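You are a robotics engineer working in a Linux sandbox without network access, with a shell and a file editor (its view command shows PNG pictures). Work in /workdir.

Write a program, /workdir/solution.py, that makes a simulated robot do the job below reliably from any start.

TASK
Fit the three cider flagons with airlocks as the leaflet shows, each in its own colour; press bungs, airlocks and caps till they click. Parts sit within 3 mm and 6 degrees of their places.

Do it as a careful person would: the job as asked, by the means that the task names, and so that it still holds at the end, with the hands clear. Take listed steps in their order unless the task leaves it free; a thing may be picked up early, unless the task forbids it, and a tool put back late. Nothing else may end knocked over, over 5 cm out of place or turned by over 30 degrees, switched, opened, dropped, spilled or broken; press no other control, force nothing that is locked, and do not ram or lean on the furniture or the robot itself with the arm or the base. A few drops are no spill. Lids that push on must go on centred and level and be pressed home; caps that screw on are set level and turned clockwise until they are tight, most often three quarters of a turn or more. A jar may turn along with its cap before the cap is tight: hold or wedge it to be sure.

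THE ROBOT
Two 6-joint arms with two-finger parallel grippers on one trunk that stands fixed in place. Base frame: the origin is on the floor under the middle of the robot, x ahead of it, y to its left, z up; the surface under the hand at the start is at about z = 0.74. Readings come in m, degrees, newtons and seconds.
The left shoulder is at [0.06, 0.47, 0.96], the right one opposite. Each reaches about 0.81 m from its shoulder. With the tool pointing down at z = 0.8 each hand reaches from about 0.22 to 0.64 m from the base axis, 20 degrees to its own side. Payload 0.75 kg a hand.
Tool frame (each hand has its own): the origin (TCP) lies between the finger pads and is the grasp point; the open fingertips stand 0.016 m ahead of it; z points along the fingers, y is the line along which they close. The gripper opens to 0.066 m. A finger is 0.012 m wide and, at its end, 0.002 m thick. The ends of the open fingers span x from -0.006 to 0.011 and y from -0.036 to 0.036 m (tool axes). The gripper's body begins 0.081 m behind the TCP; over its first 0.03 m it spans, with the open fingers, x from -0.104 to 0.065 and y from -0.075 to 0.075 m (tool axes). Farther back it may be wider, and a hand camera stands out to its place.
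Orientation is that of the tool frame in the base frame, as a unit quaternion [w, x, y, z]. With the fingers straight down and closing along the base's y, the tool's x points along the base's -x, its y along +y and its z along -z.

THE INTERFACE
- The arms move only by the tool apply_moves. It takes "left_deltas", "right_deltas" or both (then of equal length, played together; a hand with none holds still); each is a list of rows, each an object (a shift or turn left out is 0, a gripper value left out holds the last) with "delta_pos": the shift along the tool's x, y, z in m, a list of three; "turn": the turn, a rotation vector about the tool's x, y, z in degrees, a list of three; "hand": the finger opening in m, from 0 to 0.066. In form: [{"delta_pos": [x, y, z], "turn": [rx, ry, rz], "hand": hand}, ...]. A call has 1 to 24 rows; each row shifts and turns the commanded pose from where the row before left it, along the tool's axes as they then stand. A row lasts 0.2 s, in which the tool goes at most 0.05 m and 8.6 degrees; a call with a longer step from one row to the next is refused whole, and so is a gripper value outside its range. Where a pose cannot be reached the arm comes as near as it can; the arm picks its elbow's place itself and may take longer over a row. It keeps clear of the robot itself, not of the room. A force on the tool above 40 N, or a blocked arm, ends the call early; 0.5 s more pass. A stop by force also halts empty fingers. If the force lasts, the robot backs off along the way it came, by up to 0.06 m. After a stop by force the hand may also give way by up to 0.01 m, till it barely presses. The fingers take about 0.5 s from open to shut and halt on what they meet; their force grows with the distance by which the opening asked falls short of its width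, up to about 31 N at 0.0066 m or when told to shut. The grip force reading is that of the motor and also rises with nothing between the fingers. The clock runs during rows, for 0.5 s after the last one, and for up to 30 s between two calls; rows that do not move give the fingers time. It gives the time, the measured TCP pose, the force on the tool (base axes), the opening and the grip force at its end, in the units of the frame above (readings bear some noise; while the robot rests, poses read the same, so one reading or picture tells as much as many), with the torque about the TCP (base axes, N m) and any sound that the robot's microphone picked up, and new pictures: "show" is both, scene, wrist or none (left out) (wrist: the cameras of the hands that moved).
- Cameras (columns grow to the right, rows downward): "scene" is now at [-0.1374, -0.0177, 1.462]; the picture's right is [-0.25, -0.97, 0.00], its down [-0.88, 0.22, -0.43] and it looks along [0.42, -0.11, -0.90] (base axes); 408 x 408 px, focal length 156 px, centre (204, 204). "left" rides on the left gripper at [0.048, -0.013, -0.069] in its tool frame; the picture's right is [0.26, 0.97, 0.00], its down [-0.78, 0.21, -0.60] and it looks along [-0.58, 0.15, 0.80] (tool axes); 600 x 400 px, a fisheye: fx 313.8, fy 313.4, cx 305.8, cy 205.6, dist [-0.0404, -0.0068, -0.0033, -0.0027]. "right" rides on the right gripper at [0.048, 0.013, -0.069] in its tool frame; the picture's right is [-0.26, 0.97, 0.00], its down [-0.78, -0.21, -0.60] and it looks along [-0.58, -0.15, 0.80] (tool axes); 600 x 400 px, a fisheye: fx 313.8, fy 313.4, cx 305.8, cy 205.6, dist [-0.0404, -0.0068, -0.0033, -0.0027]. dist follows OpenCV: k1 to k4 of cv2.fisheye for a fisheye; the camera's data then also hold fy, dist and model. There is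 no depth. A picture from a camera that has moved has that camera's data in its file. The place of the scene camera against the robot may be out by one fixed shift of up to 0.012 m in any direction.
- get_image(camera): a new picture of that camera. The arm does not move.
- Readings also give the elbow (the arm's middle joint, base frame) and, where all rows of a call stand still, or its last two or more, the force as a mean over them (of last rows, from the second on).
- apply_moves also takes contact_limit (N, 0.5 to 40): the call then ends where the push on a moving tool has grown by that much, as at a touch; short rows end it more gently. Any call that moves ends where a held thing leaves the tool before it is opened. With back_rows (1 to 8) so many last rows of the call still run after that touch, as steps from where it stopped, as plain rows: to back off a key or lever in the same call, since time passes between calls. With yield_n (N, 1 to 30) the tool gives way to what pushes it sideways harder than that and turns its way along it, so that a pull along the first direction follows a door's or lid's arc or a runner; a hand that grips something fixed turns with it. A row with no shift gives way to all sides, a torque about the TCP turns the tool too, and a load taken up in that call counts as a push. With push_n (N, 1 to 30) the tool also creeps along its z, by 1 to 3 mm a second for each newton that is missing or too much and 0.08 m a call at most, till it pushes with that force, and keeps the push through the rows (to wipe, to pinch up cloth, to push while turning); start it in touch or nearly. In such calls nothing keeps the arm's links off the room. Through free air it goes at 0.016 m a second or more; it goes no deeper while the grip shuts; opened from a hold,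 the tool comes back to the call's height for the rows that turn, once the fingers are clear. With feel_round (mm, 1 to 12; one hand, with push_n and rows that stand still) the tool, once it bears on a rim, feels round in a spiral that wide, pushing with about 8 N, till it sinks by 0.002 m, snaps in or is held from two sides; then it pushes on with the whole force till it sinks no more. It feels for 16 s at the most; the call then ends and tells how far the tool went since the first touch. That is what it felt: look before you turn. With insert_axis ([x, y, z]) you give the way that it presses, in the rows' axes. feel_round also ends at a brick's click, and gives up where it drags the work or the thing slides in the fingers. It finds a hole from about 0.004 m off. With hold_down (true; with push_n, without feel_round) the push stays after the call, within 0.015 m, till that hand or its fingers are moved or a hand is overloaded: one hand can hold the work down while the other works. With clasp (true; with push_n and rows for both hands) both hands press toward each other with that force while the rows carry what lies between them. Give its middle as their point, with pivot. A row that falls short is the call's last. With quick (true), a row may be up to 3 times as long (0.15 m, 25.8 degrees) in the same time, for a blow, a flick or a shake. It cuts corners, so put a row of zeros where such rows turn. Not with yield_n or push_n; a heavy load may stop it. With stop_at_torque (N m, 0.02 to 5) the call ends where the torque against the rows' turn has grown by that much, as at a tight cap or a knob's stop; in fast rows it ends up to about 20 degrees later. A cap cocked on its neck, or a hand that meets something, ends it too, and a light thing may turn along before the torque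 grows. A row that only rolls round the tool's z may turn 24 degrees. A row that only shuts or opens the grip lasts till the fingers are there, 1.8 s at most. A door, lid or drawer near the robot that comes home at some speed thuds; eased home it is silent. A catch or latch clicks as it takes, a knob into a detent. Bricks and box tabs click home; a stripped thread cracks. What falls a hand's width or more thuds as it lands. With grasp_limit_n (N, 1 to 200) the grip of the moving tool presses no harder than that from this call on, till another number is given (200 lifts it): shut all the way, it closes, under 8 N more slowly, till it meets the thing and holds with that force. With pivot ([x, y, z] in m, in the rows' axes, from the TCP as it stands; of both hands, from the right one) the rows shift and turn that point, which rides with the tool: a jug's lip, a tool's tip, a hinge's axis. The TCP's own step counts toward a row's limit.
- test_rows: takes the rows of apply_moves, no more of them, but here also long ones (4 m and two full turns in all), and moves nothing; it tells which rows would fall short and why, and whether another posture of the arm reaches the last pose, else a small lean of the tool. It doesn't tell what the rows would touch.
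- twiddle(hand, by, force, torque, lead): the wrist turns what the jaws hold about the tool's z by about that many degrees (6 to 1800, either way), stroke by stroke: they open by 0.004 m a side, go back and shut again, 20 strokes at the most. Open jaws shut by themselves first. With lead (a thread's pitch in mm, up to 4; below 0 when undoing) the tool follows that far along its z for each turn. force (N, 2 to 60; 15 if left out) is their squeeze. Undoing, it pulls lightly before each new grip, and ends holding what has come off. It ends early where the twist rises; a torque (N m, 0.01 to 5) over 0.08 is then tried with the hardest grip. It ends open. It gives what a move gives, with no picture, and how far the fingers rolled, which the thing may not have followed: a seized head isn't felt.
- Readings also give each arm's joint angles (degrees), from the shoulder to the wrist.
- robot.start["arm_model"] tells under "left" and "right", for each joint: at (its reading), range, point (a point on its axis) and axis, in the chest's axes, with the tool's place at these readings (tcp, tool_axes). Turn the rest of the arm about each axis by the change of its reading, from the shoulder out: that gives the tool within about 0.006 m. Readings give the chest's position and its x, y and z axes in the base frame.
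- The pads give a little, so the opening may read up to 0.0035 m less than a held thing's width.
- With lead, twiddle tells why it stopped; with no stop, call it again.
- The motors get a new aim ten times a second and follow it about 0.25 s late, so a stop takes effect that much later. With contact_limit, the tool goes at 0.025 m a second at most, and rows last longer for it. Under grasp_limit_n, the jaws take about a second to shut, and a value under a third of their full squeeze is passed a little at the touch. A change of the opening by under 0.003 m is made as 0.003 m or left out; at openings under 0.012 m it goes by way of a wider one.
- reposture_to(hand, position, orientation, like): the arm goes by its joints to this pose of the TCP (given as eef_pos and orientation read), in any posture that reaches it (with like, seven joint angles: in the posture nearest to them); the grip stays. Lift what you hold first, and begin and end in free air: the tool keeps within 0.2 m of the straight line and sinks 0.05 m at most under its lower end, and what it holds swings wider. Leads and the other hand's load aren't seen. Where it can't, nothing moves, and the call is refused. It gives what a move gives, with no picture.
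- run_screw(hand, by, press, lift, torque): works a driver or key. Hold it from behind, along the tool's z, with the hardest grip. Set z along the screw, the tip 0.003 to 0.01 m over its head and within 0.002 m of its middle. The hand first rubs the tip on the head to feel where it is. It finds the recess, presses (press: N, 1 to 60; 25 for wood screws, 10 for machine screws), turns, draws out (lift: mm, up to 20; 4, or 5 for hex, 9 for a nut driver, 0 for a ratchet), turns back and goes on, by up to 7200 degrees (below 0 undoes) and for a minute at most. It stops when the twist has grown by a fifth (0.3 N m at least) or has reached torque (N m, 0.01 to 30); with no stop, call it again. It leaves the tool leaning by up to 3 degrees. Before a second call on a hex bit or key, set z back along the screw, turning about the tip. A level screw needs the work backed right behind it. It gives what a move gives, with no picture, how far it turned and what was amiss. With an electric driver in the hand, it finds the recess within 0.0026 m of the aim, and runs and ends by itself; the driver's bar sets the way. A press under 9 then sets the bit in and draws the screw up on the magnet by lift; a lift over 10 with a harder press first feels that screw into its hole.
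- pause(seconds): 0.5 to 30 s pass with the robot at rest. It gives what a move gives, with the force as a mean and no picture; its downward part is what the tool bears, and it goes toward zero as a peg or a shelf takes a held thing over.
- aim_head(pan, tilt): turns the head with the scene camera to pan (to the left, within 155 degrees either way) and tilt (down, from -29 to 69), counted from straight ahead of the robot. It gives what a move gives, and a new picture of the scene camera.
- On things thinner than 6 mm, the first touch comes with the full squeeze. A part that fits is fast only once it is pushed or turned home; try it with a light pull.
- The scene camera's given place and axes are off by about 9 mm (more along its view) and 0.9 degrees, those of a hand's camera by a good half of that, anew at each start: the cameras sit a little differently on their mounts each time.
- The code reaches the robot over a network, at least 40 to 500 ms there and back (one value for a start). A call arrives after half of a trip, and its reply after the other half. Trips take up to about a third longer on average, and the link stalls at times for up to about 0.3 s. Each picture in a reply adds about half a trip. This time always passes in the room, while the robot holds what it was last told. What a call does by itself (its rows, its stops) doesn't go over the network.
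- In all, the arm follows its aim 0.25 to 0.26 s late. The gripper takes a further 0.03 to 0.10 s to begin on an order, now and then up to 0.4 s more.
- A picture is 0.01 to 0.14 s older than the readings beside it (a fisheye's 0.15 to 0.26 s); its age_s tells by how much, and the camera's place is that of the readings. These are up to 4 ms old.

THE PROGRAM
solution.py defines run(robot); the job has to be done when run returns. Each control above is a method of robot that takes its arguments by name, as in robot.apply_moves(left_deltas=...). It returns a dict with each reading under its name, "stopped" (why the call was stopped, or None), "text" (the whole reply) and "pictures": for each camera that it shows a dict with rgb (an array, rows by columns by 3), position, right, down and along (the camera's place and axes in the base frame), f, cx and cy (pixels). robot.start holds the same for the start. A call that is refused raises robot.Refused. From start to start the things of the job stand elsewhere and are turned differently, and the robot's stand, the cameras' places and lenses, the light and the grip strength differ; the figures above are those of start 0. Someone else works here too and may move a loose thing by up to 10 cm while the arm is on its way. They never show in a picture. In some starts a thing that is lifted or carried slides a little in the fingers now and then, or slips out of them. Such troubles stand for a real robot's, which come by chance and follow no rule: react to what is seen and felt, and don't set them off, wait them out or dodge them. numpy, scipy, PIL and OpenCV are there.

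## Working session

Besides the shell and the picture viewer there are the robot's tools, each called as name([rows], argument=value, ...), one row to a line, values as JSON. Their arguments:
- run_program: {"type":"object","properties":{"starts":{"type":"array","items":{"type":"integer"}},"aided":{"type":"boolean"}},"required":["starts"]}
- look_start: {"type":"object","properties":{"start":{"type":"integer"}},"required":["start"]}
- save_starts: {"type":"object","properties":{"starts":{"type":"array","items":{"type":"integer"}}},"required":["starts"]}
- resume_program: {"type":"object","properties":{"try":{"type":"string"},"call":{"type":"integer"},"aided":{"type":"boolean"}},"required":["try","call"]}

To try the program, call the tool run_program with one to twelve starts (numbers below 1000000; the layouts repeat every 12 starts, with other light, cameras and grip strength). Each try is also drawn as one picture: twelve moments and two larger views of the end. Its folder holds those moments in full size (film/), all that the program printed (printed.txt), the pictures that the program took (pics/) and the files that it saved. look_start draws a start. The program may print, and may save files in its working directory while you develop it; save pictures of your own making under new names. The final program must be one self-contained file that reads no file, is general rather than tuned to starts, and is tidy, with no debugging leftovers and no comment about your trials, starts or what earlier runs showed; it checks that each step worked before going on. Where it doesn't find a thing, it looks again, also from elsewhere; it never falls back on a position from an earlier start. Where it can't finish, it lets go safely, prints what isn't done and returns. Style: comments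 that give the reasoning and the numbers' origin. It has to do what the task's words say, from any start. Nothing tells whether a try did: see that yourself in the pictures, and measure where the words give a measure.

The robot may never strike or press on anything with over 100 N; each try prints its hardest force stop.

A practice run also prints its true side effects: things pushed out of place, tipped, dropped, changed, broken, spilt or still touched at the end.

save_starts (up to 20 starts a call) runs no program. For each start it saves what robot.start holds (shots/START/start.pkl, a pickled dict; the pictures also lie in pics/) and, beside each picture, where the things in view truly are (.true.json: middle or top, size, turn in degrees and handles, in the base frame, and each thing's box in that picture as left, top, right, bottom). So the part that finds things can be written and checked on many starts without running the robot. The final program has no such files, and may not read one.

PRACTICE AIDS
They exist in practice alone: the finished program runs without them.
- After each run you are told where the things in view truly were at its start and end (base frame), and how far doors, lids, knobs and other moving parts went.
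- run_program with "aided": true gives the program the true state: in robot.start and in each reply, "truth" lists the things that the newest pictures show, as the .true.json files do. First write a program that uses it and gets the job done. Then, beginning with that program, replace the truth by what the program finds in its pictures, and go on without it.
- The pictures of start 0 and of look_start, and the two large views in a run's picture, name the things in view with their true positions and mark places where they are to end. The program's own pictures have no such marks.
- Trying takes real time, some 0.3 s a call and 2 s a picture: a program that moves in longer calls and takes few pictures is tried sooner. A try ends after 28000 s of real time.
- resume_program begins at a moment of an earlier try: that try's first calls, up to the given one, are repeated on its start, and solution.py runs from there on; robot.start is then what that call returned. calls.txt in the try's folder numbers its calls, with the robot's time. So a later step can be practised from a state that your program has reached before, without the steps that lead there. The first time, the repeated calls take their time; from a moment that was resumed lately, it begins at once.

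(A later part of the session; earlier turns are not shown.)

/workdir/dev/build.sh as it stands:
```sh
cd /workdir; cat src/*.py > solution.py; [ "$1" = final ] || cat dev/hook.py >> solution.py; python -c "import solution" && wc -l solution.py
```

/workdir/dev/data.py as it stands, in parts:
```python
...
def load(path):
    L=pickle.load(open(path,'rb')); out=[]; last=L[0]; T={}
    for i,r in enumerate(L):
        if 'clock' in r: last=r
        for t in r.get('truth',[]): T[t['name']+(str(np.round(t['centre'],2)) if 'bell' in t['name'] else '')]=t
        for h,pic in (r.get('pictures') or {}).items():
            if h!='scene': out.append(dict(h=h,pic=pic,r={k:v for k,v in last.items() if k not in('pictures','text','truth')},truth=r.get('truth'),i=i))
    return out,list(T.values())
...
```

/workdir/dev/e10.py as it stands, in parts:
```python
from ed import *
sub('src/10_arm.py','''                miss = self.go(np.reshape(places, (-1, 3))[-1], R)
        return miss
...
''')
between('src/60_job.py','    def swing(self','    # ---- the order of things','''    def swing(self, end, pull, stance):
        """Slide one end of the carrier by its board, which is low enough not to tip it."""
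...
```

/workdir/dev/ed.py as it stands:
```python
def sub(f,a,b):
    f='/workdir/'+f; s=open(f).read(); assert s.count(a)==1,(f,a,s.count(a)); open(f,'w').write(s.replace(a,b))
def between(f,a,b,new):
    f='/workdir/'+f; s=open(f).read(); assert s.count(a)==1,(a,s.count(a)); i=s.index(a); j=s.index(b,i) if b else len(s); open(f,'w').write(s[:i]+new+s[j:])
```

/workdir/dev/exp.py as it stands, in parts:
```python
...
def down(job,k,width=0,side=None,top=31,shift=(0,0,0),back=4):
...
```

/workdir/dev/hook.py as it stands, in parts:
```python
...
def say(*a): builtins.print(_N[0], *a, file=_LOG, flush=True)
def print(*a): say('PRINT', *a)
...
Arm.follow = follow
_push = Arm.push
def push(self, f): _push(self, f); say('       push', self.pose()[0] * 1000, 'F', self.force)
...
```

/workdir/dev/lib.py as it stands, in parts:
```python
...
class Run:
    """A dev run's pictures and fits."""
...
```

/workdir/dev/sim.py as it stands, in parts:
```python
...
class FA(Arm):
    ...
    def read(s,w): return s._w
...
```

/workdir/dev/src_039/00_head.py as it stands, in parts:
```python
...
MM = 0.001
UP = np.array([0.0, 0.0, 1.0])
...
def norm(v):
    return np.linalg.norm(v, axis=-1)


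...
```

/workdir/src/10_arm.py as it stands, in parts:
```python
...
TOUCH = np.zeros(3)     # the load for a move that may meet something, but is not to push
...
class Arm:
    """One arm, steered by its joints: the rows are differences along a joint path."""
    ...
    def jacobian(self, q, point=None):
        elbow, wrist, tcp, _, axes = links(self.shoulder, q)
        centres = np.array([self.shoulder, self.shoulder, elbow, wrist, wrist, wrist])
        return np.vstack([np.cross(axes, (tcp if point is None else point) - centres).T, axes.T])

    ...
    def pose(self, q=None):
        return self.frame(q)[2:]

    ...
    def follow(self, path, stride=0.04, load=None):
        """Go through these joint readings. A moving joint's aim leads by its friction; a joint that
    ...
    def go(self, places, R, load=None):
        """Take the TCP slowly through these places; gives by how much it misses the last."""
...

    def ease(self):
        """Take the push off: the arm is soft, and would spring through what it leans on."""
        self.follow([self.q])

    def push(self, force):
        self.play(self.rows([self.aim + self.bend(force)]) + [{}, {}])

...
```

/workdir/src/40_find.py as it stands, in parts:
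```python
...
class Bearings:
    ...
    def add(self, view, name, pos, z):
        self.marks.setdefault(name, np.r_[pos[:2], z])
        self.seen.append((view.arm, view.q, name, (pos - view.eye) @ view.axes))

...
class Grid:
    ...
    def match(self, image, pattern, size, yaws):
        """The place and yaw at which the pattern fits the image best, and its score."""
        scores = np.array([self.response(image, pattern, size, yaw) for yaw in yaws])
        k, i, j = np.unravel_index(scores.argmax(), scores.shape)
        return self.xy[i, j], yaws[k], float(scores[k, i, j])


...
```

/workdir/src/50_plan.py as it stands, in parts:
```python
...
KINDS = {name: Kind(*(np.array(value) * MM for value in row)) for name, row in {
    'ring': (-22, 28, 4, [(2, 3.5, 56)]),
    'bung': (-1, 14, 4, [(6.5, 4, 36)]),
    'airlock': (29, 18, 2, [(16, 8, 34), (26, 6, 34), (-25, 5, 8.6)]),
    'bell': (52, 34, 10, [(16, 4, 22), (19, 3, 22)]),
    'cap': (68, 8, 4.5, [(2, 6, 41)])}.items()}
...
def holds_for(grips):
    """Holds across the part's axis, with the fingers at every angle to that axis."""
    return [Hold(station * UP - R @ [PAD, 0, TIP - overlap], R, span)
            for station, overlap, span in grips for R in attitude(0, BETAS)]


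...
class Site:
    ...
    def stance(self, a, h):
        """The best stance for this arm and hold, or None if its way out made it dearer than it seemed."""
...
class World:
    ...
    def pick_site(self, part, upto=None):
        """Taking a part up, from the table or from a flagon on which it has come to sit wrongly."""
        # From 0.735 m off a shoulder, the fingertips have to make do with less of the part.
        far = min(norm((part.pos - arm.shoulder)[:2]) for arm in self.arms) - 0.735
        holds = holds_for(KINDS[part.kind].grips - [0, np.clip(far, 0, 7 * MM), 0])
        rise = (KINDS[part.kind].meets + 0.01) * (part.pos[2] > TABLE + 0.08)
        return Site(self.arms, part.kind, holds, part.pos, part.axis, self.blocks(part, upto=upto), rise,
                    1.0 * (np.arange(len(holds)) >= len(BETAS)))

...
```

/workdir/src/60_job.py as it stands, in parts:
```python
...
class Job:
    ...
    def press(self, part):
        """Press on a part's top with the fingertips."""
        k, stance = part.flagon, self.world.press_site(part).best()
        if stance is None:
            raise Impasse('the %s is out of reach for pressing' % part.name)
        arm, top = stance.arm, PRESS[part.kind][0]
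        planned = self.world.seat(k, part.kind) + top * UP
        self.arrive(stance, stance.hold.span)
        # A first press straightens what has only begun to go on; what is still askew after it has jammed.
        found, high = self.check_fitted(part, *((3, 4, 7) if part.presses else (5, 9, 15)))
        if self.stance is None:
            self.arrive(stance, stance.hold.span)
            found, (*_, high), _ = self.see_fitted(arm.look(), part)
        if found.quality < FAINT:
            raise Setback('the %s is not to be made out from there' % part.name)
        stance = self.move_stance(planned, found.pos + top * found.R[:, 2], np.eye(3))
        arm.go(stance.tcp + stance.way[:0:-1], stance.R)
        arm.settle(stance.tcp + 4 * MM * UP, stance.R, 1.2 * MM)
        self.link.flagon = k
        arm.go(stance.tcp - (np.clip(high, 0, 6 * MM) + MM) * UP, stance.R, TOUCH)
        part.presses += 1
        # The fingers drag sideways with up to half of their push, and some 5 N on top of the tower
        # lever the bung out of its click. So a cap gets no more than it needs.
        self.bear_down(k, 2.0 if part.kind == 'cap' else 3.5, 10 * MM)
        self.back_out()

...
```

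```bash
cd /workdir; awk '$1>=44 && $1<=135' runs/043_start65/log.txt | cut -c1-170 | grep -v "see_row\|line_up" | head -120
```

```text
44 row [460.8 -96.7 880. ] 0.6492659778731152 ['purple', 'green', 'red'] [(array([ 456., -418.]), 0), (array([788.3, -11.3]), 4)] [array([ 1.4,  0.5, -0.5, -2.8, -4.9,  1
44 PRINT far red cap r 0.746 [ 0.7 -0.8  0.8]
44 take red cap [ 554.3 -469.7  751.5] clock 80.0
44 arrive right lean 55 roll 0 cost 2.1 q [ -21   59   68   54   87 -133] clock 80.0
47      v18 see_loose red cap q 0.12 n 18 moved [3.4 1.4 1.1] 0.4° est-true [-20.3 -87.3   1.6] ttilt 0
47      v18 see_loose red cap q 1.00 n 127 moved [0. 0. 0.] 0.1° est-true [16.9  5.8 -0. ] ttilt 0
47      v18 see_loose red cap q 0.10 n 16 moved [-0.1 -0.3  0.2] 1.3° est-true [-20.4 -87.6   1.7] ttilt 0
47 PRINT far failed the red cap has been moved
47 PRINT far red ring r 0.740 [ 0.7 -0.8  0.7]
47 take red ring [323.2  64.9 746. ] clock 113.1
47 arrive right lean 50 roll 0 cost 8.6 q [  53   47   93  100   32 -125] clock 113.1
51      v19 see_loose red ring q 0.96 n 218 moved [0.4 2.2 5.2] 0.5° est-true [7.6 6.1 5.2] ttilt 0
52        go5 z 785.9 miss [-1.   0.2  0.8] F [-7.6 -8.4  5. ] 
53      v20 see_loose red ring q 0.99 n 222 moved [-0.1 -0.2  5.3] 0.6° est-true [7.5 5.9 5.3] ttilt 0
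54        go1 z 777.8 miss [-0.3  0.6 -0.5] F [-5.2 -8.1  4.9] 
55        go1 z 768.4 miss [-1.2  1.2 -0.3] F [-5.  -5.2  4.9] 
56        go1 z 768.4 miss [ 0.9 -1.5 -1.8] F [ 3.   4.3 -6.6] 
57        go1 z 768.4 miss [ 0.3 -1.3 -1.7] F [ 7.2  9.  -7.4] 
58        go1 z 768.4 miss [-0.7 -0.3 -1.2] F [ 0.8 -0.9 -5.4] 
59        go1 z 768.4 miss [-0.6  0.1 -0.7] F [-1.   0.4 -7. ] 
60        grip 53.4 17.7
62      v21 see_held red ring q 0.98 n 177 moved [0.  0.7 0.7] 0.7° est-true [7.4 4.4 4.6] ttilt 0
62 put_down [ 736. -771.  746.] clock 138.9
62 arrive right lean 49 roll 0 cost 4.9 q [-26  69  45   9  22  -8] clock 138.9
65        go6 z 771.3 miss [-2.3 -0.1 -4.6] F [-18.    9.9   5.7] 
66        go1 z 763.0 miss [-1.7  0.3 -1.9] F [-19.5  10.3   5.5] 
69 PRINT far white bell r 0.740 [ 0.8 -0.7  0.8]
69 take white bell [ 625.  -122.9  761.5] clock 155.3
69 arrive right lean 45 roll 0 cost 0.1 q [ 19  60  54  53  54 -85] clock 155.3
72      v22 see_loose white bell q 0.91 n 115 moved [-0.2 -1.5  3.4] 0.1° est-true [11.8  5.6  3.9] ttilt 0
73        go5 z 818.9 miss [-1.3  1.5  2.2] F [-16.7  -5.7   3.1] 
74      v23 see_loose white bell q 0.91 n 166 moved [0.4 1.7 2. ] 1.5° est-true [12.2  7.2  2.5] ttilt 0
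75        go1 z 807.8 miss [-1.3  1.3  1.9] F [-16.4  -6.6   4.8] 
76        go1 z 807.8 miss [-0.3  1.   1.7] F [-14.   -5.5   2.9] 
77        go1 z 807.8 miss [-0.  -0.5  0.1] F [-4.4 -1.9  3.7] 
78        go1 z 799.2 miss [0.8 0.5 0.4] F [-17.3  -6.4   4.2] 
79        grip 0.0 0.1
80 PRINT far failed the grip on the white bell failed
81 prepare ring clock 175.9
81 take green ring [475.7 182.7 746. ] clock 175.9
81 arrive left lean 35 roll 0 cost 2.2 q [-21  44  92 -54  46 113] clock 175.9
86      v24 see_loose green ring q 0.94 n 212 moved [-2.  -0.8  4.9] 0.4° est-true [4.7 6.9 4.9] ttilt 0
87        go5 z 785.6 miss [-0.5  0.   0.6] F [-6.7  3.9  4.7] 
88      v25 see_loose green ring q 0.93 n 214 moved [-0.   0.2  5.4] 0.4° est-true [4.7 7.1 5.4] ttilt 0
89        go1 z 776.1 miss [-0.2 -0.5  1.7] F [-6.8  3.8  4.3] 
90        go1 z 776.1 miss [ 1.1  0.2 -0.6] F [-8.7  2.6  3.9] 
91        go1 z 776.1 miss [-1.4  0.5 -1. ] F [ 9.3 -4.3 -6.5] 
92        go1 z 776.1 miss [ 0.6 -0.6 -0.2] F [-0.4  0.5 -0.9] 
93        go1 z 766.7 miss [-0.4 -0.9  0.4] F [-8.4  4.4  4.5] 
94        grip 55.1 18.7
96      v26 see_held green ring q 0.96 n 204 moved [ 0.1 -0.2  0.1] 0.5° est-true [4.7 6.6 5.6] ttilt 1
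96 insert 1 clock 212.2
96 arrive left lean 35 roll -0 cost 1.4 q [-55  54  47  -2  44  -3] clock 212.2
98      v27 see_held green ring q 0.96 n 205 moved [ 0.   0.  -0.3] 0.2° est-true [8.6 6.8 7.6] ttilt 0
99        go4 z 919.0 miss [ 1.1  1.  -4.6] F [ 2.5 -1.3  3. ] 
100        go1 z 912.0 miss [-0.   1.5 -4.6] F [ 13.  -18.9  -0.5] 
101        go1 z 912.0 miss [ 0.3 -0.1  2.6] F [-0.2  2.4 -4.7] 
102        go1 z 912.0 miss [-0.8 -0.8  0.6] F [ 5.6 -9.5 -2.3] 
103        go1 z 912.0 miss [-0.8 -0.3  0.5] F [ 4.7 -7.  -1.3] 
104      v28 see_held green ring q 0.96 n 206 moved [-0. -0.  0.] 0.1° est-true [8.2 6.5 8. ] ttilt 0
105        go1 z 910.6 miss [ 0.3  1.8 -4.2] F [ 1.2 -2.3 -5.2] 
106        go1 z 910.6 miss [ 1.9 -0.3  6.9] F [-8.9 12.5 -3.2] 
106 PRINT fitting the green ring: something is in the way
107 insert 1 clock 230.9
107 arrive left lean 35 roll -0 cost 1.4 q [-53  54  46  -9  44  10] clock 230.9
109      v29 see_held green ring q 0.95 n 203 moved [ 0.1 -0.1 -0.1] 0.0° est-true [8.1 6.5 7.8] ttilt 0
110        go4 z 920.8 miss [ 1.6  0.6 -1.2] F [-12.   15.2  -1.2] 
111        go1 z 913.8 miss [0.3 0.  2. ] F [ 7.4 -7.9  2.5] 
112        go1 z 913.8 miss [-0.5  0.5 -1.7] F [ 7.8 -9.8 -2.2] 
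113        go1 z 913.8 miss [-0.7  0.8 -2.7] F [ 2.5 -4.6 -3.9] 
114        go1 z 913.8 miss [ 0.2 -0.8  1.1] F [-4.9  6.6 -2.6] 
115        go1 z 913.8 miss [-0.5  0.8 -0.7] F [-1.3  2.1 -1.3] 
116      v30 see_held green ring q 0.96 n 205 moved [-0.2  0.2  0.2] 0.1° est-true [7.6 6.4 8.3] ttilt 1
117        go1 z 910.5 miss [ 0.4  0.5 -3.6] F [ 12.  -16.2  -1.8] 
118        go1 z 910.5 miss [0.7 0.7 0.9] F [ 12.1 -14.6  -1.7] 
119        go1 z 910.5 miss [-1.2  1.  -3.1] F [-8.8 11.8 -1.7] 
120        go1 z 910.5 miss [-1.2  1.  -3.1] F [-9.1 10.5 -0.5] 
121        go1 z 910.5 miss [1.  0.4 0.7] F [-11.1  15.2  -1. ] 
122        go1 z 907.0 miss [-1.1  0.5 -5.3] F [ 3.1 -3.2  2.5] 
123        go1 z 903.5 miss [-0.1 -0.4  0.1] F [-11.3  15.4  -1.2] 
124        go1 z 900.0 miss [-0.1 -0.3  0.6] F [ 0.9 -2.1 -0.1] 
125        go1 z 896.5 miss [-0.1 -0.1 -3.9] F [-2.6  3.8  2.3] 
126        go1 z 885.0 miss [-0.9  0.1 -1.6] F [ 3.3 -2.4  3.4] 
127      v31 see_held green ring q 0.92 n 120 moved [-0.1  0.3 -0.2] 3.2° est-true [7.9 6.2 8.1] ttilt 2
130      v32 see_fitted green ring q 0.86 n 118 moved [ 0.4 -0.6 -0.7] 0.8° est-true [8.2 6.2 7.5] ttilt 0
130 take purple ring [308.2 -53.2 746. ] clock 261.0
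130 arrive right lean 10 roll 0 cost 0.1 q [59 37 94 -3 44 26] clock 261.0
```

View /workdir/runs/043_start71/film.png

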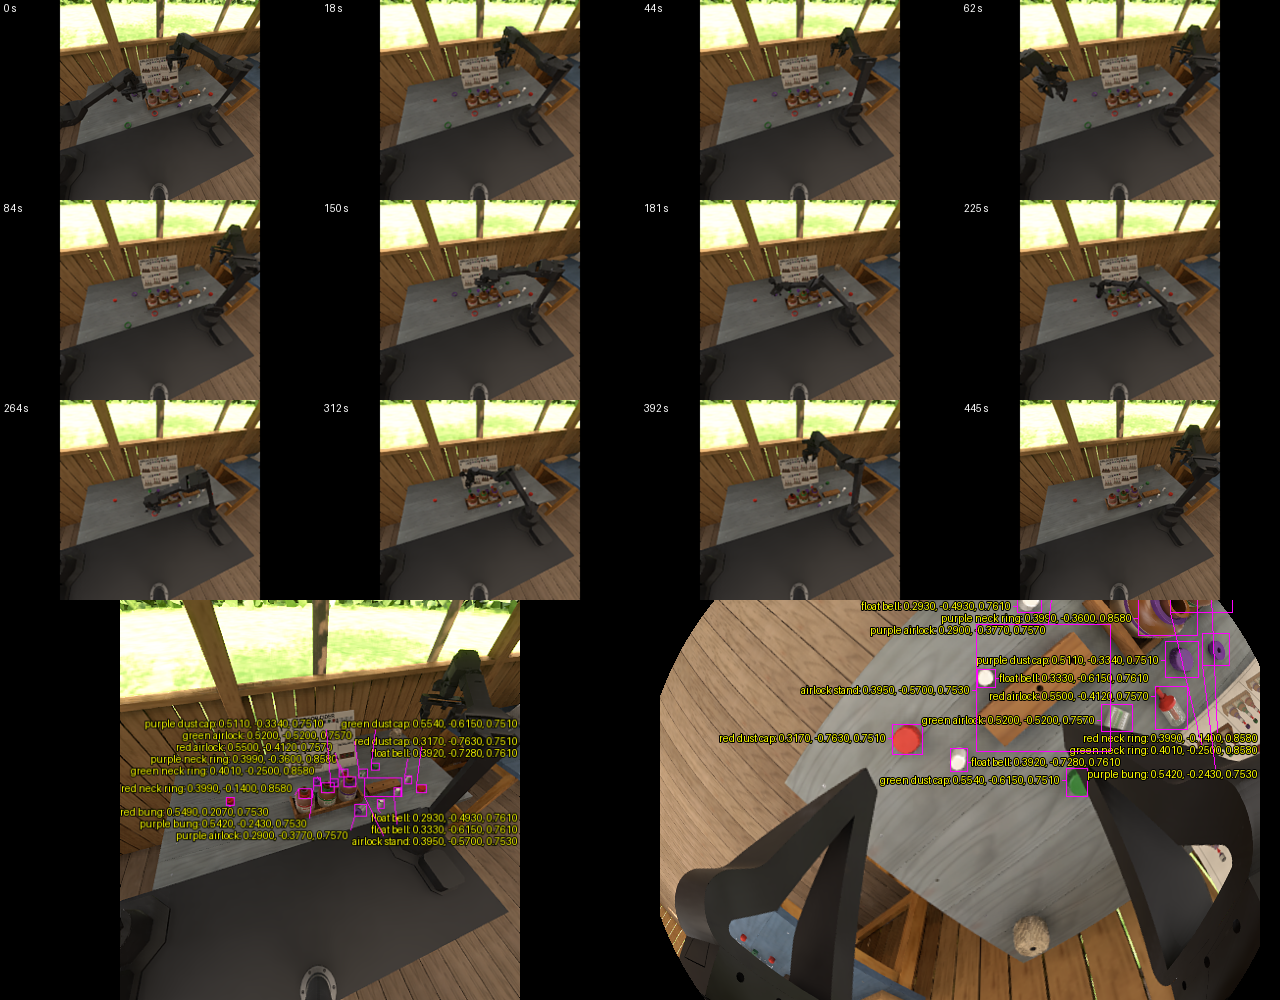

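```bash
cd /workdir; for s in 65 77; do n=$(grep -E "take red ring \[7" runs/043_start$s/log.txt | head -1 | cut -d' ' -f1); awk -v n=$n '$1>=n && $1<=n+22' runs/043_start$s/log.txt | cut -c1-170; echo; done; cd dev; python - <<'E'
from lib import *
R=Run('043_start71')
for n,L in enumerate(R.D['looks']):
    if L['call']>165:
        t=[t for t in L['truth'] if t['name']=='green bung']
        print(n,L['call'],t and (t[0]['centre'],t[0]['tilt']))
E
```

```text
0 PRINT mode far

0 PRINT mode far

47 170 ([0.588, -0.08, 0.811], 0)
48 176 ([0.43, -0.198, 0.778], 64)
49 178 ([0.43, -0.198, 0.778], 64)
50 180 ([0.43, -0.198, 0.778], 64)
51 182 ([0.43, -0.198, 0.778], 64)
52 184 ([0.43, -0.198, 0.778], 64)
53 186 ([0.43, -0.198, 0.778], 64)
54 188 ([0.43, -0.198, 0.778], 64)
55 190 ([0.43, -0.198, 0.778], 64)
56 192 ([0.43, -0.198, 0.778], 64)
57 194 ([0.43, -0.198, 0.778], 64)
58 197 ([0.43, -0.198, 0.778], 64)
59 199 ([0.43, -0.198, 0.778], 64)
60 201 ([0.43, -0.198, 0.778], 64)
61 203 ([0.43, -0.198, 0.778], 64)
62 205 ([0.43, -0.198, 0.778], 64)
63 207 ([0.43, -0.198, 0.778], 64)
64 209 ([0.43, -0.198, 0.778], 64)
65 211 ([0.43, -0.198, 0.778], 64)
```

```bash
cd /workdir; for s in 65 77; do grep -E "take red ring|take red airlock|put_down" runs/043_start$s/log.txt | head; n=$(grep -E "take red ring" runs/043_start$s/log.txt | sed -n 2p | cut -d' ' -f1); awk -v n=$n '$1>=n && $1<=n+22' runs/043_start$s/log.txt | cut -c1-170; echo; done
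```

```text
47 take red ring [323.2  64.9 746. ] clock 113.1
62 put_down [ 736. -771.  746.] clock 138.9
168 take red ring [ 736. -771.  746.] clock 323.6
184 put_down [ 560. -470.  746.] clock 351.4
191 take red ring [ 560. -470.  746.] clock 367.1
289 put_down [310.   0. 753.] clock 550.3
484 take red airlock [ 311.1 -136.4  757. ] clock 883.0
168      v39 see_row brown flagon q 0.90 n 368 moved [-0.2 -0.6  1.7] 0.4° est-true [12.6  2.7  1.7] ttilt 0
168      v39 see_fitted purple ring q 0.73 n 112 moved [-0.9  0.6 -0.8] 1.1° est-true [12.5  2.3  1. ] ttilt 0
168 take red ring [ 736. -771.  746.] clock 323.6
168 arrive right lean 50 roll 0 cost 5.4 q [-26  69  45   8  21  -8] clock 323.6
171      v40 see_loose red ring q 0.93 n 210 moved [-1.8  1.8 -1.6] 0.5° est-true [21.2  4.8 -1.6] ttilt 0
172        go5 z 778.4 miss [ 1.   1.6 -1.7] F [-17.8   7.2   4.6] 
173      v41 see_loose red ring q 0.93 n 207 moved [-0.2 -0.9 -1.9] 0.5° est-true [21.   4.  -1.9] ttilt 0
174        go1 z 768.7 miss [-0.5 -0.7 -3.1] F [-17.7  10.4   5.9] 
175        go1 z 768.7 miss [-1.1  0.5 -0.4] F [ 19.7 -11.2  -8.2] 
176        go1 z 768.7 miss [-0.8  1.  -1.3] F [-10.4   6.2   4.4] 
177        go1 z 768.7 miss [-0.6  0.8 -1.3] F [-13.9   7.9   5.4] 
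178        go1 z 768.7 miss [-0.5  0.7 -1.2] F [-12.7   7.9   4.2] 
179        go1 z 760.5 miss [1.4 0.  0.3] F [-18.6   9.9   5.6] 
180        go1 z 760.5 miss [ 1.3 -0.5  1.4] F [ 20.5 -11.   -8.8] 
181        go1 z 760.5 miss [ 0.1 -0.1 -0.1] F [ 21.6 -11.6  -8.8] 
182        grip 53.4 20.3
184      v42 see_held red ring q 0.92 n 165 moved [ 0.8 -0.4  0.1] 0.4° est-true [19.9  3.7 -1.6] ttilt 0
184 put_down [ 560. -470.  746.] clock 351.4
184 arrive right lean 50 roll -0 cost 0.3 q [ -20   58   68   51   85 -130] clock 351.4
187        go6 z 771.4 miss [0.7 0.7 3.5] F [-4.1  1.7  4.2] 
188        go1 z 763.2 miss [1.3 0.5 2.3] F [ 3.2 -2.4  4.4] 

50 take red airlock [ 310.2 -135.7  757. ] clock 107.0
57 take red ring [321.9  64.8 746. ] clock 131.1
71 put_down [ 736. -771.  746.] clock 165.6
150 take red ring [ 736. -771.  746.] clock 300.3
250 put_down [300.   0. 753.] clock 475.9
440 take red airlock [ 311.3 -131.2  757. ] clock 774.2
150      v39 see_row brown flagon q 0.92 n 426 moved [-0.1 -0.4  1.3] 0.5° est-true [12.6  2.4  1.3] ttilt 0
150      v39 see_fitted purple ring q 0.82 n 125 moved [-0.5 -1.4 -0.7] 0.2° est-true [13.   2.2  0.6] ttilt 0
150 take red ring [ 736. -771.  746.] clock 300.3
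150 arrive right lean 50 roll 0 cost 5.3 q [-26  69  45   8  21  -8] clock 300.3
153      v40 see_loose red ring q 0.94 n 212 moved [-1.3  2.  -2.8] 0.7° est-true [19.7  4.1 -2.8] ttilt 0
154        go5 z 777.3 miss [-1.7  2.1 -3.2] F [-16.8   8.7   5.5] 
155      v41 see_loose red ring q 0.92 n 197 moved [ 0.2 -0.6 -2.7] 0.6° est-true [19.9  3.5 -2.7] ttilt 0
156        go1 z 767.9 miss [-0.9  0.3 -1.3] F [-17.5  11.    5.6] 
157        go1 z 767.9 miss [ 0.6 -1.   1. ] F [-3.6  2.8  0.1] 
158        go1 z 767.9 miss [ 1.3 -0.4  1.4] F [12.2 -5.9 -4.8] 
159        go1 z 767.9 miss [-0.5 -1.  -0.3] F [14.3 -7.7 -6.6] 
160        go1 z 759.7 miss [ 0.2 -0.3 -2.1] F [-18.4   8.9   5.4] 
161        go1 z 759.7 miss [-0.2  0.1 -2.9] F [ 20.8 -10.1  -8.4] 
162        go1 z 759.7 miss [-0.5  1.2 -2.1] F [19.9 -8.6 -9. ] 
163        go1 z 759.7 miss [-0.8  0.1 -1.8] F [-0.6 -0.3 -1.3] 
164        go1 z 759.7 miss [-0.8 -0.1 -1.5] F [ 1.5 -1.  -2.4] 
165        grip 53.3 17.3
167      v42 see_held red ring q 0.93 n 161 moved [ 0.3 -0.2 -0.2] 0.5° est-true [19.8  2.8 -2.5] ttilt 0
167 insert 2 clock 326.8
167 arrive right lean 50 roll -0 cost 3.5 q [ 61  43  74 -56  52  89] clock 326.8
170      v43 see_held red ring q 0.93 n 162 moved [-0.1 -0.1 -0. ] 0.1° est-true [9.3 1.8 4.8] ttilt 0
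170      v43 see_row brown flagon q 0.83 n 408 moved [-0.3  0.4  4. ] 0.6° est-true [8.9 2.8 4. ] ttilt 0
170    line_up off 19.0 in -32.7
171        go4 z 916.9 miss [-0.3 -0.5  2.1] F [ -6.3 -10.6   1.5] 
172        go1 z 909.9 miss [-0.8  0.   0.5] F [2.5 1.8 3.4] 
```

```bash
cd /workdir; grep -n "far" src/50_plan.py; ls runs | tail -3; tail -n 3 solution.py
```

```text
4:# Per kind, in the leaflet's order (mm): its middle above the mouth when home, how far above home it
5:# first meets what it goes onto, how far above home it is let go, and its grips. A grip is a place on
6:# the part's axis, how far the fingertips reach past it (short of the table and of what the part goes
32:# The robot's trunk and shoulders, as far out as test_rows has the hands keep clear of them.
125:    about the part's axis. rise is how far the hand has to come straight down; bias is a cost per hold."""
316:        far = min(norm((part.pos - arm.shoulder)[:2]) for arm in self.arms) - 0.735
317:        holds = holds_for(KINDS[part.kind].grips - [0, np.clip(far, 0, 7 * MM), 0])
359:        for far in [reach.max(0), *reach] * (1 if len(axes) > 1 else 3):
360:            i = np.argmax(merit - 0.4 * (far - 0.5).clip(0))
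043_start72
043_start74
043_start77
            raise Setback('slip')
    return _ins(self, k)
Job.insert = insert
```

```bash
cd /workdir/dev; cat > e12.py <<'E'
from ed import *
sub('src/50_plan.py','''        # From 0.735 m off a shoulder, the fingertips have to make do with less of the part.
        far = min(norm((part.pos - arm.shoulder)[:2]) for arm in self.arms) - 0.735
        holds = holds_for(KINDS[part.kind].grips - [0, np.clip(far, 0, 7 * MM), 0])
''','''        # From 0.735 m off a shoulder the fingertips have to make do with less of the part. A round
        # part still holds when they stop a little short of its middle, and the more so the wider it is.
        far = min(norm((part.pos - arm.shoulder)[:2]) for arm in self.arms) - 0.735
        holds = holds_for([(at, past - np.clip(far, 0, span / 8), span) for at, past, span in KINDS[part.kind].grips])
''')
E
python e12.py; cat > g1.py <<'E'
import glob,re,numpy as np,pickle
np.set_printoptions(precision=1,suppress=True,linewidth=200)
vec=lambda s:np.array(s.split(),float)
rows=[]
for f in sorted(glob.glob('/workdir/runs/04[0-3]*/log.txt')):
    L=open(f).read().split('\n'); D=pickle.load(open(f[:-7]+'d.pkl','rb'))['calls']; seen=set(); cur=None
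    for i,l in enumerate(L):
        m=re.match(r'(\d+) (take|insert|press|press_by_sides|put_down) (.*)',l)
        if m:
            if m[2]=='take': part=m[3].split(' [')[0]
            cur=(m[2],part)
        if 'pop' in l and '!!' in l and cur[0]!='press': print(f[14:25],'POP in',cur,l.split()[0],'|',L[i+1][:90].strip())
        if m and m[2]=='press' and 'cap' in m[3] and m[3].split(' clock')[0] not in seen:
            seen.add(m[3].split(' clock')[0]); arr=L[i+1]; j=i+2; P=[]; ev=''; n0=None
            while not re.match(r'\d+ (take|insert|press|PRINT|prepare|arrive)',L[j]):
                if ' go1 ' in L[j] and not P: n0=int(L[j].split()[0])
                if '!!' in L[j]: ev+=L[j].split('!!')[1].replace('None','').strip()+'@%d '%len(P)
                if ' push ' in L[j]: P.append(int(L[j].split()[0]))
                j+=1
            if not P: print('no push',f[14:25],ev); continue
            h=arr.split()[2]; sh=np.array([.06,-.47 if h=='right' else .47])
            pos=np.array([D[n-1][h+'_eef_pos'] for n in [n0]+P]); u=pos[0,:2]-sh; r=np.hypot(*u); u/=r; d=(pos-pos[0])*1000
            k=min([int(x) for x in re.findall(r'@(\d+)',ev)]+[len(P)-1])
            rad,tan=d[:,:2]@u,d[:,:2]@[-u[1],u[0]]
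            rows.append(('pop' in ev,r,'%s %s r%.2f %s n%d before(rad %.1f tan %.1f z %.1f) after(%.1f %.1f %.1f) %s'%(f[14:25],h[0],r,' '.join(arr.split()[3:5]),k+1,rad[k],tan[k],d[k,2],rad[k+1],tan[k+1],d[k+1,2],ev)))
for r in sorted(rows): 
    if r[0]: print(r[2])
ok=[r for r in rows if not r[0]]; print(len(ok),len(rows))
for r in sorted(ok)[::3]: print(r[2])
E
python g1.py
```

```text
040_start40 POP in ('insert', 'green cap') 736 | 736        go1 z 975.3 miss [-1.3 -0.7 -4.3] F [ 3.1  2.6 -4.2]
040_start40 POP in ('insert', 'red cap') 899 | 899        go1 z 966.9 miss [-1.2  1.1 -1.5] F [-1.6  0.6 -1.6]
no push 040_start41 snap@0 
040_start44 POP in ('insert', 'red cap') 659 | 659        go1 z 970.4 miss [ 0.1 -0.6 -1.4] F [ 6.7  7.1 -2.5]
no push 041_start51 snap@0 
041_start51 POP in ('press_by_sides', 'purple cap') 838 | 840   !! snap None
no push 041_start55 snap@0 
no push 043_start61 snap@0 
no push 043_start77 snap@0 
043_start60 r r0.35 lean 10 n3 before(rad -0.2 tan 0.1 z -0.8) after(-0.6 0.3 -1.6) snap@2 pop@3 snap@3 
043_start61 r r0.43 lean 10 n4 before(rad -0.7 tan -0.1 z -1.5) after(-0.9 -0.3 -2.3) snap, pop@3 snap@4 
041_start49 r r0.43 lean 10 n6 before(rad -1.6 tan 0.2 z -2.2) after(-1.5 0.1 -2.7) snap@5 pop@6 snap@6 
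040_start44 r r0.45 lean 10 n6 before(rad -1.4 tan -0.2 z -0.5) after(-1.2 0.1 -1.3) snap, pop@5 
041_start56 r r0.45 lean 10 n5 before(rad -0.7 tan -0.5 z -0.8) after(-1.1 -0.9 -1.5) snap@4 pop@5 snap@5 
041_start59 r r0.48 lean 10 n1 before(rad 0.0 tan 0.0 z 0.0) after(-0.1 -0.2 -1.4) snap, pop@0 snap@1 
040_start39 l r0.51 lean 10 n10 before(rad -2.4 tan -0.4 z -2.7) after(-2.5 -0.3 -3.4) snap, pop@9 
041_start58 l r0.53 lean 10 n9 before(rad -3.4 tan -0.8 z -2.0) after(-5.0 -0.2 -2.8) snap, pop@8 snap@9 
041_start54 r r0.53 lean 10 n1 before(rad 0.0 tan 0.0 z 0.0) after(-0.6 0.2 -0.6) snap@0 pop@1 snap@1 
043_start77 r r0.54 lean 10 n9 before(rad -1.2 tan 0.2 z -1.3) after(-0.6 -0.2 -1.8) snap, pop@8 snap@9 
040_start38 r r0.54 lean 10 n4 before(rad -1.6 tan 0.2 z -0.3) after(-1.0 0.1 -1.4) snap@3 pop@4 snap@4 
040_start37 r r0.55 lean 10 n7 before(rad -1.6 tan -0.2 z 0.0) after(-1.5 -0.4 -0.9) snap, pop@6 
041_start54 r r0.61 lean 20 n8 before(rad -3.1 tan 0.6 z -0.3) after(-3.9 0.3 -1.2) snap, pop@7 snap@8 
041_start50 l r0.61 lean 20 n9 before(rad -3.2 tan 1.3 z -0.3) after(-3.6 1.3 -1.4) snap, pop@8 snap@9 
041_start55 r r0.61 lean 20 n8 before(rad -1.2 tan -0.4 z -2.4) after(-1.0 -0.7 -3.1) snap, pop@7 
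041_start51 r r0.61 lean 20 n8 before(rad -2.8 tan 0.2 z -1.8) after(-4.7 0.1 -1.7) snap, pop@7 
70 86
043_start72 r r0.35 lean 10 n3 before(rad 0.2 tan -0.0 z -0.5) after(-0.6 0.0 -1.6) snap@2 
040_start47 r r0.36 lean 10 n3 before(rad 0.3 tan 0.2 z -0.4) after(0.0 0.1 -1.3) snap@2 
041_start48 r r0.39 lean 10 n3 before(rad 0.1 tan 0.2 z -1.0) after(-0.2 0.1 -1.6) snap@2 
043_start68 r r0.41 lean 10 n3 before(rad 0.2 tan -0.3 z -0.5) after(-0.4 -0.5 -1.5) snap@2 
041_start59 r r0.41 lean 10 n2 before(rad 0.1 tan 0.0 z -0.4) after(-0.1 0.1 -1.5) snap@1 
041_start48 r r0.45 lean 10 n2 before(rad 0.2 tan -0.1 z -0.4) after(0.0 -0.4 -1.2) snap@1 
043_start60 r r0.45 lean 10 n3 before(rad 0.3 tan -0.3 z -0.9) after(-0.3 -0.3 -2.0) snap@2 
041_start53 r r0.47 lean 10 n4 before(rad -0.3 tan -0.1 z -1.4) after(-0.1 -0.2 -2.1) snap@3 
043_start62 r r0.47 lean 10 n4 before(rad 0.2 tan -0.5 z -0.4) after(0.0 -0.5 -1.3) snap@3 
040_start38 r r0.47 lean 10 n2 before(rad -0.1 tan 0.1 z -1.1) after(-0.2 -0.1 -2.2) snap@1 
040_start37 r r0.48 lean 10 n1 before(rad 0.0 tan 0.0 z 0.0) after(0.4 0.4 -1.3) snap@0 
040_start44 r r0.51 lean 10 n3 before(rad -0.4 tan -0.2 z -0.5) after(-0.0 0.1 -1.6) snap@2 
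040_start42 r r0.53 lean 10 n3 before(rad -0.2 tan -0.1 z -0.3) after(-0.5 -0.4 -0.9) snap@2 
040_start41 r r0.54 lean 10 n10 before(rad -4.8 tan 0.4 z -3.4) after(-4.7 0.3 -4.1) snap@9 
041_start54 l r0.54 lean 10 n6 before(rad -1.2 tan 0.1 z -0.8) after(-1.0 0.3 -1.5) snap@5 
043_start74 r r0.54 lean 10 n2 before(rad 0.0 tan -0.8 z -1.2) after(-1.2 -1.0 -1.1) snap@1 
041_start52 r r0.54 lean 10 n11 before(rad -3.1 tan 0.5 z -1.5) after(-3.2 0.3 -2.0) snap@10 
042_start57 r r0.55 lean 10 n3 before(rad -0.1 tan -0.0 z -0.2) after(-0.5 -0.1 -1.2) snap@2 
041_start52 l r0.60 lean 20 n2 before(rad -0.4 tan 1.3 z -1.2) after(-2.5 1.2 -1.1) snap@1 
043_start65 l r0.60 lean 20 n8 before(rad -3.5 tan 0.2 z -3.1) after(-3.1 0.3 -4.1) snap@7 
043_start62 l r0.61 lean 20 n1 before(rad 0.0 tan 0.0 z 0.0) after(-0.6 -0.0 0.0) snap@0 
040_start40 r r0.61 lean 20 n8 before(rad -1.6 tan 0.3 z -0.9) after(-3.1 0.6 -1.8) snap@7 stopped in row 3 (right hand): the force on the tool passed its limit at 40 N (the reading@19 
040_start46 r r0.61 lean 20 n7 before(rad -1.9 tan -0.1 z -0.6) after(-1.2 0.0 -1.5) snap@6 
040_start39 r r0.64 lean 25 n3 before(rad -1.0 tan 0.5 z 0.0) after(-1.3 0.5 0.0) snap@2 
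```

```bash
cd /workdir/dev; cat > g2.py <<'E'
import glob,re,numpy as np,pickle,sys
np.set_printoptions(precision=1,suppress=True,linewidth=200)
def show(run,colour_index=None,only_pop=True):
    f=f'/workdir/runs/{run}/log.txt'; L=open(f).read().split('\n'); D=pickle.load(open(f[:-7]+'d.pkl','rb'))['calls']; seen=set()
    for i,l in enumerate(L):
        m=re.match(r'(\d+) press (\w+ cap)',l)
        if m and m[2] not in seen:
            seen.add(m[2]); j=i+2; N=[]; ev=''
            while not re.match(r'\d+ (take|insert|press|PRINT|prepare|arrive)',L[j]):
                if ' go1 ' in L[j] or ' push ' in L[j]: N.append((int(L[j].split()[0]),L[j].split()[1]))
                if '!!' in L[j]: ev+=L[j]
                j+=1
            if only_pop!=('pop' in ev): continue
            h=L[i+1].split()[2]; sh=np.array([.06,-.47 if h=='right' else .47]); k=max(i for i,n in enumerate(N) if n[1]=='go1'); N=N[max(k-1,0):]
            c0=D[N[1][0]-1]; p0=np.array(c0[h+'_eef_pos']); u=p0[:2]-sh; u/=np.hypot(*u); print(run,L[i+1][:70])
            for n,w in N:
                c=D[n-1]; d=(np.array(c[h+'_eef_pos'])-p0)*1000; F=np.array(c.get(h+'_mean force',c[h+'_ft_force'])); q=np.subtract(c[h+'_joint angles'],c0[h+'_joint angles'])[[1,3,5]]
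                print('  ',w,'rad %.1f z %.1f'%(d[:2]@u,d[2]),'dq',q,'Fr %.0f Fz %.0f'%(F[:2]@u,F[2]),c.get('heard') or '')
            if not only_pop: break
for r in sys.argv[1:]: show(r.rstrip('+'),only_pop=not r.endswith('+'))
E
python g2.py 041_start49 041_start58 041_start50 040_start37 043_start77 041_start48+ 042_start57+
```

```text
041_start49 734 arrive right lean 10 roll 0 cost 0.0 q [24  9 95 -5 67  1] clock 1
   go1 rad -0.1 z 4.7 dq [ 0.  -1.   1.4] Fr 3 Fz 4 
   go1 rad 0.0 z 0.0 dq [0. 0. 0.] Fr 8 Fz 4 
   push rad -0.5 z -1.8 dq [ 0.   0.3 -0.3] Fr 5 Fz 5 
   push rad -0.6 z -1.8 dq [-0.1  0.4 -0.3] Fr 8 Fz 7 
   push rad -0.8 z -1.9 dq [-0.1  0.5 -0.4] Fr 3 Fz 7 
   push rad -1.0 z -1.9 dq [-0.1  0.5 -0.4] Fr 7 Fz 9 
   push rad -1.6 z -2.2 dq [-0.1  0.5 -0.3] Fr 3 Fz 9 
   push rad -1.5 z -2.7 dq [-0.1  0.7 -0.5] Fr 8 Fz 11 snap
041_start58 710 arrive left lean 10 roll 0 cost 0.0 q [-42  29  65  -1  77  -3] cl
   go1 rad -0.6 z 2.6 dq [ 0.1 -0.6  0.8] Fr 3 Fz -6 
   go1 rad 0.0 z 0.0 dq [0. 0. 0.] Fr 17 Fz 2 
   push rad -0.5 z -1.1 dq [ 0.   0.4 -0.2] Fr 16 Fz 3 
   push rad -0.9 z -1.2 dq [-0.1  0.5 -0.3] Fr 15 Fz 4 
   push rad -2.2 z -1.4 dq [-0.2  0.7 -0.2] Fr 2 Fz 0 
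   push rad -2.3 z -1.5 dq [-0.3  0.8 -0.2] Fr 12 Fz 6 
   push rad -3.1 z -1.2 dq [-0.3  0.8  0. ] Fr 2 Fz 3 
   push rad -2.9 z -1.7 dq [-0.4  1.  -0.2] Fr 13 Fz 10 
   push rad -3.1 z -1.7 dq [-0.5  1.2 -0.4] Fr 6 Fz 8 
   push rad -3.4 z -2.0 dq [-0.5  1.2 -0.4] Fr 10 Fz 10 
   push rad -5.0 z -2.8 dq [-0.5  1.3 -0.1] Fr -1 Fz 6 snap, pop
   push rad -4.8 z -3.0 dq [-0.5  1.3 -0.2] Fr 8 Fz 13 snap
041_start50 726 arrive left lean 20 roll 0 cost 0.1 q [-50  40  47   1  73   1] cl
   go1 rad 0.2 z 3.9 dq [ 0.8 -2.3  2. ] Fr 11 Fz -1 
   go1 rad 0.0 z 0.0 dq [0. 0. 0.] Fr 21 Fz 4 
   push rad -0.4 z 0.1 dq [-0.1  0.   0. ] Fr 11 Fz -0 
   push rad -1.6 z -0.1 dq [-0.1  0.1  0.3] Fr 4 Fz -0 
   push rad -1.9 z 0.1 dq [-0.1  0.1  0.4] Fr 5 Fz -0 
   push rad -3.1 z 0.2 dq [-0.1  0.   0.9] Fr -4 Fz -1 
   push rad -3.3 z -0.3 dq [-0.1  0.1  0.9] Fr 2 Fz 2 
   push rad -3.0 z -0.2 dq [-0.2  0.1  0.7] Fr 5 Fz 7 
   push rad -3.5 z -0.1 dq [-0.2  0.1  1. ] Fr -6 Fz 2 
   push rad -3.2 z -0.3 dq [-0.2  0.1  0.9] Fr 7 Fz 9 
   push rad -3.6 z -1.4 dq [-0.2  0.3  0.7] Fr -2 Fz 8 snap, pop
   push rad -3.7 z -1.6 dq [-0.2  0.4  0.7] Fr 4 Fz 11 snap
040_start37 801 arrive right lean 10 roll 0 cost 0.0 q [46 35 55 -5 82  0] clock 1
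   go1 rad -0.7 z 4.4 dq [-0.1 -0.7  1. ] Fr -19 Fz -6 
   go1 rad 0.0 z 0.0 dq [0. 0. 0.] Fr 17 Fz 8 
   push rad -0.1 z 0.0 dq [0.  0.1 0. ] Fr 13 Fz 7 
   push rad -0.1 z -0.2 dq [-0.1  0.2 -0.1] Fr 15 Fz 10 
   push rad -0.6 z 0.0 dq [-0.1  0.2  0.1] Fr 1 Fz 5 
   push rad -1.2 z 0.1 dq [-0.1  0.1  0.3] Fr -4 Fz 4 
   push rad -1.1 z 0.0 dq [-0.1  0.2  0.3] Fr 5 Fz 9 
   push rad -1.6 z 0.0 dq [-0.1  0.1  0.4] Fr -3 Fz 6 
   push rad -1.5 z -0.9 dq [-0.1  0.4  0.1] Fr 8 Fz 14 snap, pop
   push rad -1.4 z -0.9 dq [-0.1  0.4  0.1] Fr 1 Fz 10 
   push rad -2.3 z -1.0 dq [-0.1  0.3  0.5] Fr -9 Fz 9 
   push rad -2.2 z -1.1 dq [-0.1  0.3  0.4] Fr 3 Fz 16 
   push rad -2.0 z -1.2 dq [-0.1  0.3  0.3] Fr -1 Fz 16 
   push rad -2.0 z -1.3 dq [-0.1  0.3  0.3] Fr -1 Fz 18 
   push rad -2.1 z -1.3 dq [-0.1  0.3  0.4] Fr 5 Fz 21 
   push rad -2.5 z -1.2 dq [-0.1  0.3  0.5] Fr 2 Fz 23 
   push rad -2.0 z -1.2 dq [-0.3  0.8 -0.1] Fr 19 Fz 32 
043_start77 630 arrive right lean 10 roll 0 cost 0.0 q [42 34 56  2 85  4] clock 1
   go1 rad 0.8 z 5.6 dq [ 0.1 -1.2  0.9] Fr -8 Fz 0 
   go1 rad 0.0 z 0.0 dq [0. 0. 0.] Fr 12 Fz 3 
   push rad -0.1 z -0.8 dq [-0.1  0.4 -0.5] Fr 8 Fz 6 
   push rad -0.5 z -0.6 dq [-0.2  0.4 -0.3] Fr -0 Fz 3 
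   push rad -0.4 z -0.6 dq [-0.2  0.4 -0.3] Fr 4 Fz 5 
   push rad -0.6 z -0.7 dq [-0.2  0.4 -0.3] Fr 6 Fz 8 
   push rad -1.3 z -0.9 dq [-0.1  0.4  0. ] Fr -5 Fz 5 
   push rad -0.8 z -1.0 dq [-0.2  0.5 -0.3] Fr 8 Fz 11 
   push rad -1.4 z -1.1 dq [-0.1  0.3  0. ] Fr -8 Fz 6 
   push rad -1.2 z -1.3 dq [-0.1  0.4 -0.1] Fr 6 Fz 13 
   push rad -0.6 z -1.8 dq [-0.1  0.4 -0.4] Fr -0 Fz 13 snap, pop
   push rad -0.6 z -1.9 dq [-0.1  0.5 -0.4] Fr 9 Fz 19 snap
041_start48 529 arrive right lean 10 roll 0 cost 0.0 q [ 28   0 107  -2  61  -2] c
   go1 rad 0.2 z 5.1 dq [-0.2 -0.7  1. ] Fr -6 Fz -1 
   go1 rad 0.0 z 0.0 dq [0. 0. 0.] Fr 1 Fz 3 
   push rad 0.0 z -0.8 dq [ 0.1  0.1 -0.2] Fr 3 Fz 10 
   push rad 0.1 z -1.0 dq [ 0.1  0.2 -0.3] Fr 1 Fz 11 
   push rad -0.2 z -1.6 dq [ 0.1  0.3 -0.3] Fr 3 Fz 13 snap
042_start57 741 arrive right lean 10 roll 0 cost 0.0 q [39 34 57 -8 80  4] clock 1
   go1 rad 0.3 z 5.8 dq [ 0.1 -1.2  1.1] Fr 3 Fz -4 
   go1 rad 0.0 z 0.0 dq [0. 0. 0.] Fr 6 Fz 10 
   push rad 0.3 z -0.2 dq [ 0.   0.1 -0.2] Fr 3 Fz 11 
   push rad -0.1 z -0.2 dq [0.  0.1 0. ] Fr -6 Fz 7 
   push rad -0.5 z -1.2 dq [ 0.   0.4 -0.3] Fr 10 Fz 17 snap
```

```bash
cd /workdir/dev; rm -rf src_043; cp -r ../src src_043; cat > e13.py <<'E'
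from ed import *
sub('src/10_arm.py','''    def ease(self):''','''    def sink(self, z):
        """Lower the TCP onto something near the shoulder's height, by that joint alone. It then has its
        friction behind it and the other joints are held by theirs, so that a push goes straight down."""
        q = self.q
        q[1] += np.degrees((z - self.pose()[0][2]) / self.jacobian(q)[2, 1])
        self.follow([q], 0.02, TOUCH)

    def ease(self):''')
sub('src/60_job.py','''        arm.go(stance.tcp - (np.clip(high, 0, 6 * MM) + MM) * UP, stance.R, TOUCH)
''','''        arm.sink(stance.tcp[2] - np.clip(high, 0, 6 * MM) - MM)
''')
sub('src/60_job.py','''        # The fingers drag sideways with up to half of their push, and some 5 N on top of the tower
        # lever the bung out of its click. So a cap gets no more than it needs.
''','''        # Some 3 N sideways on top of the tower lever the bung out of its click, and the fingers
        # drag the more the harder they push. So a cap gets no more than it needs.
''')
sub('dev/hook.py','''_push = Arm.push''','''_sink = Arm.sink
def sink(self, z): _sink(self, z); say('       go1 sink z %.1f' % (z * 1000), 'at', self.pose()[0] * 1000, 'F', self.force)
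Arm.sink = sink
_push = Arm.push''')
E
python e13.py; cd ..; sh dev/build.sh
```

```text
2041 solution.py
```

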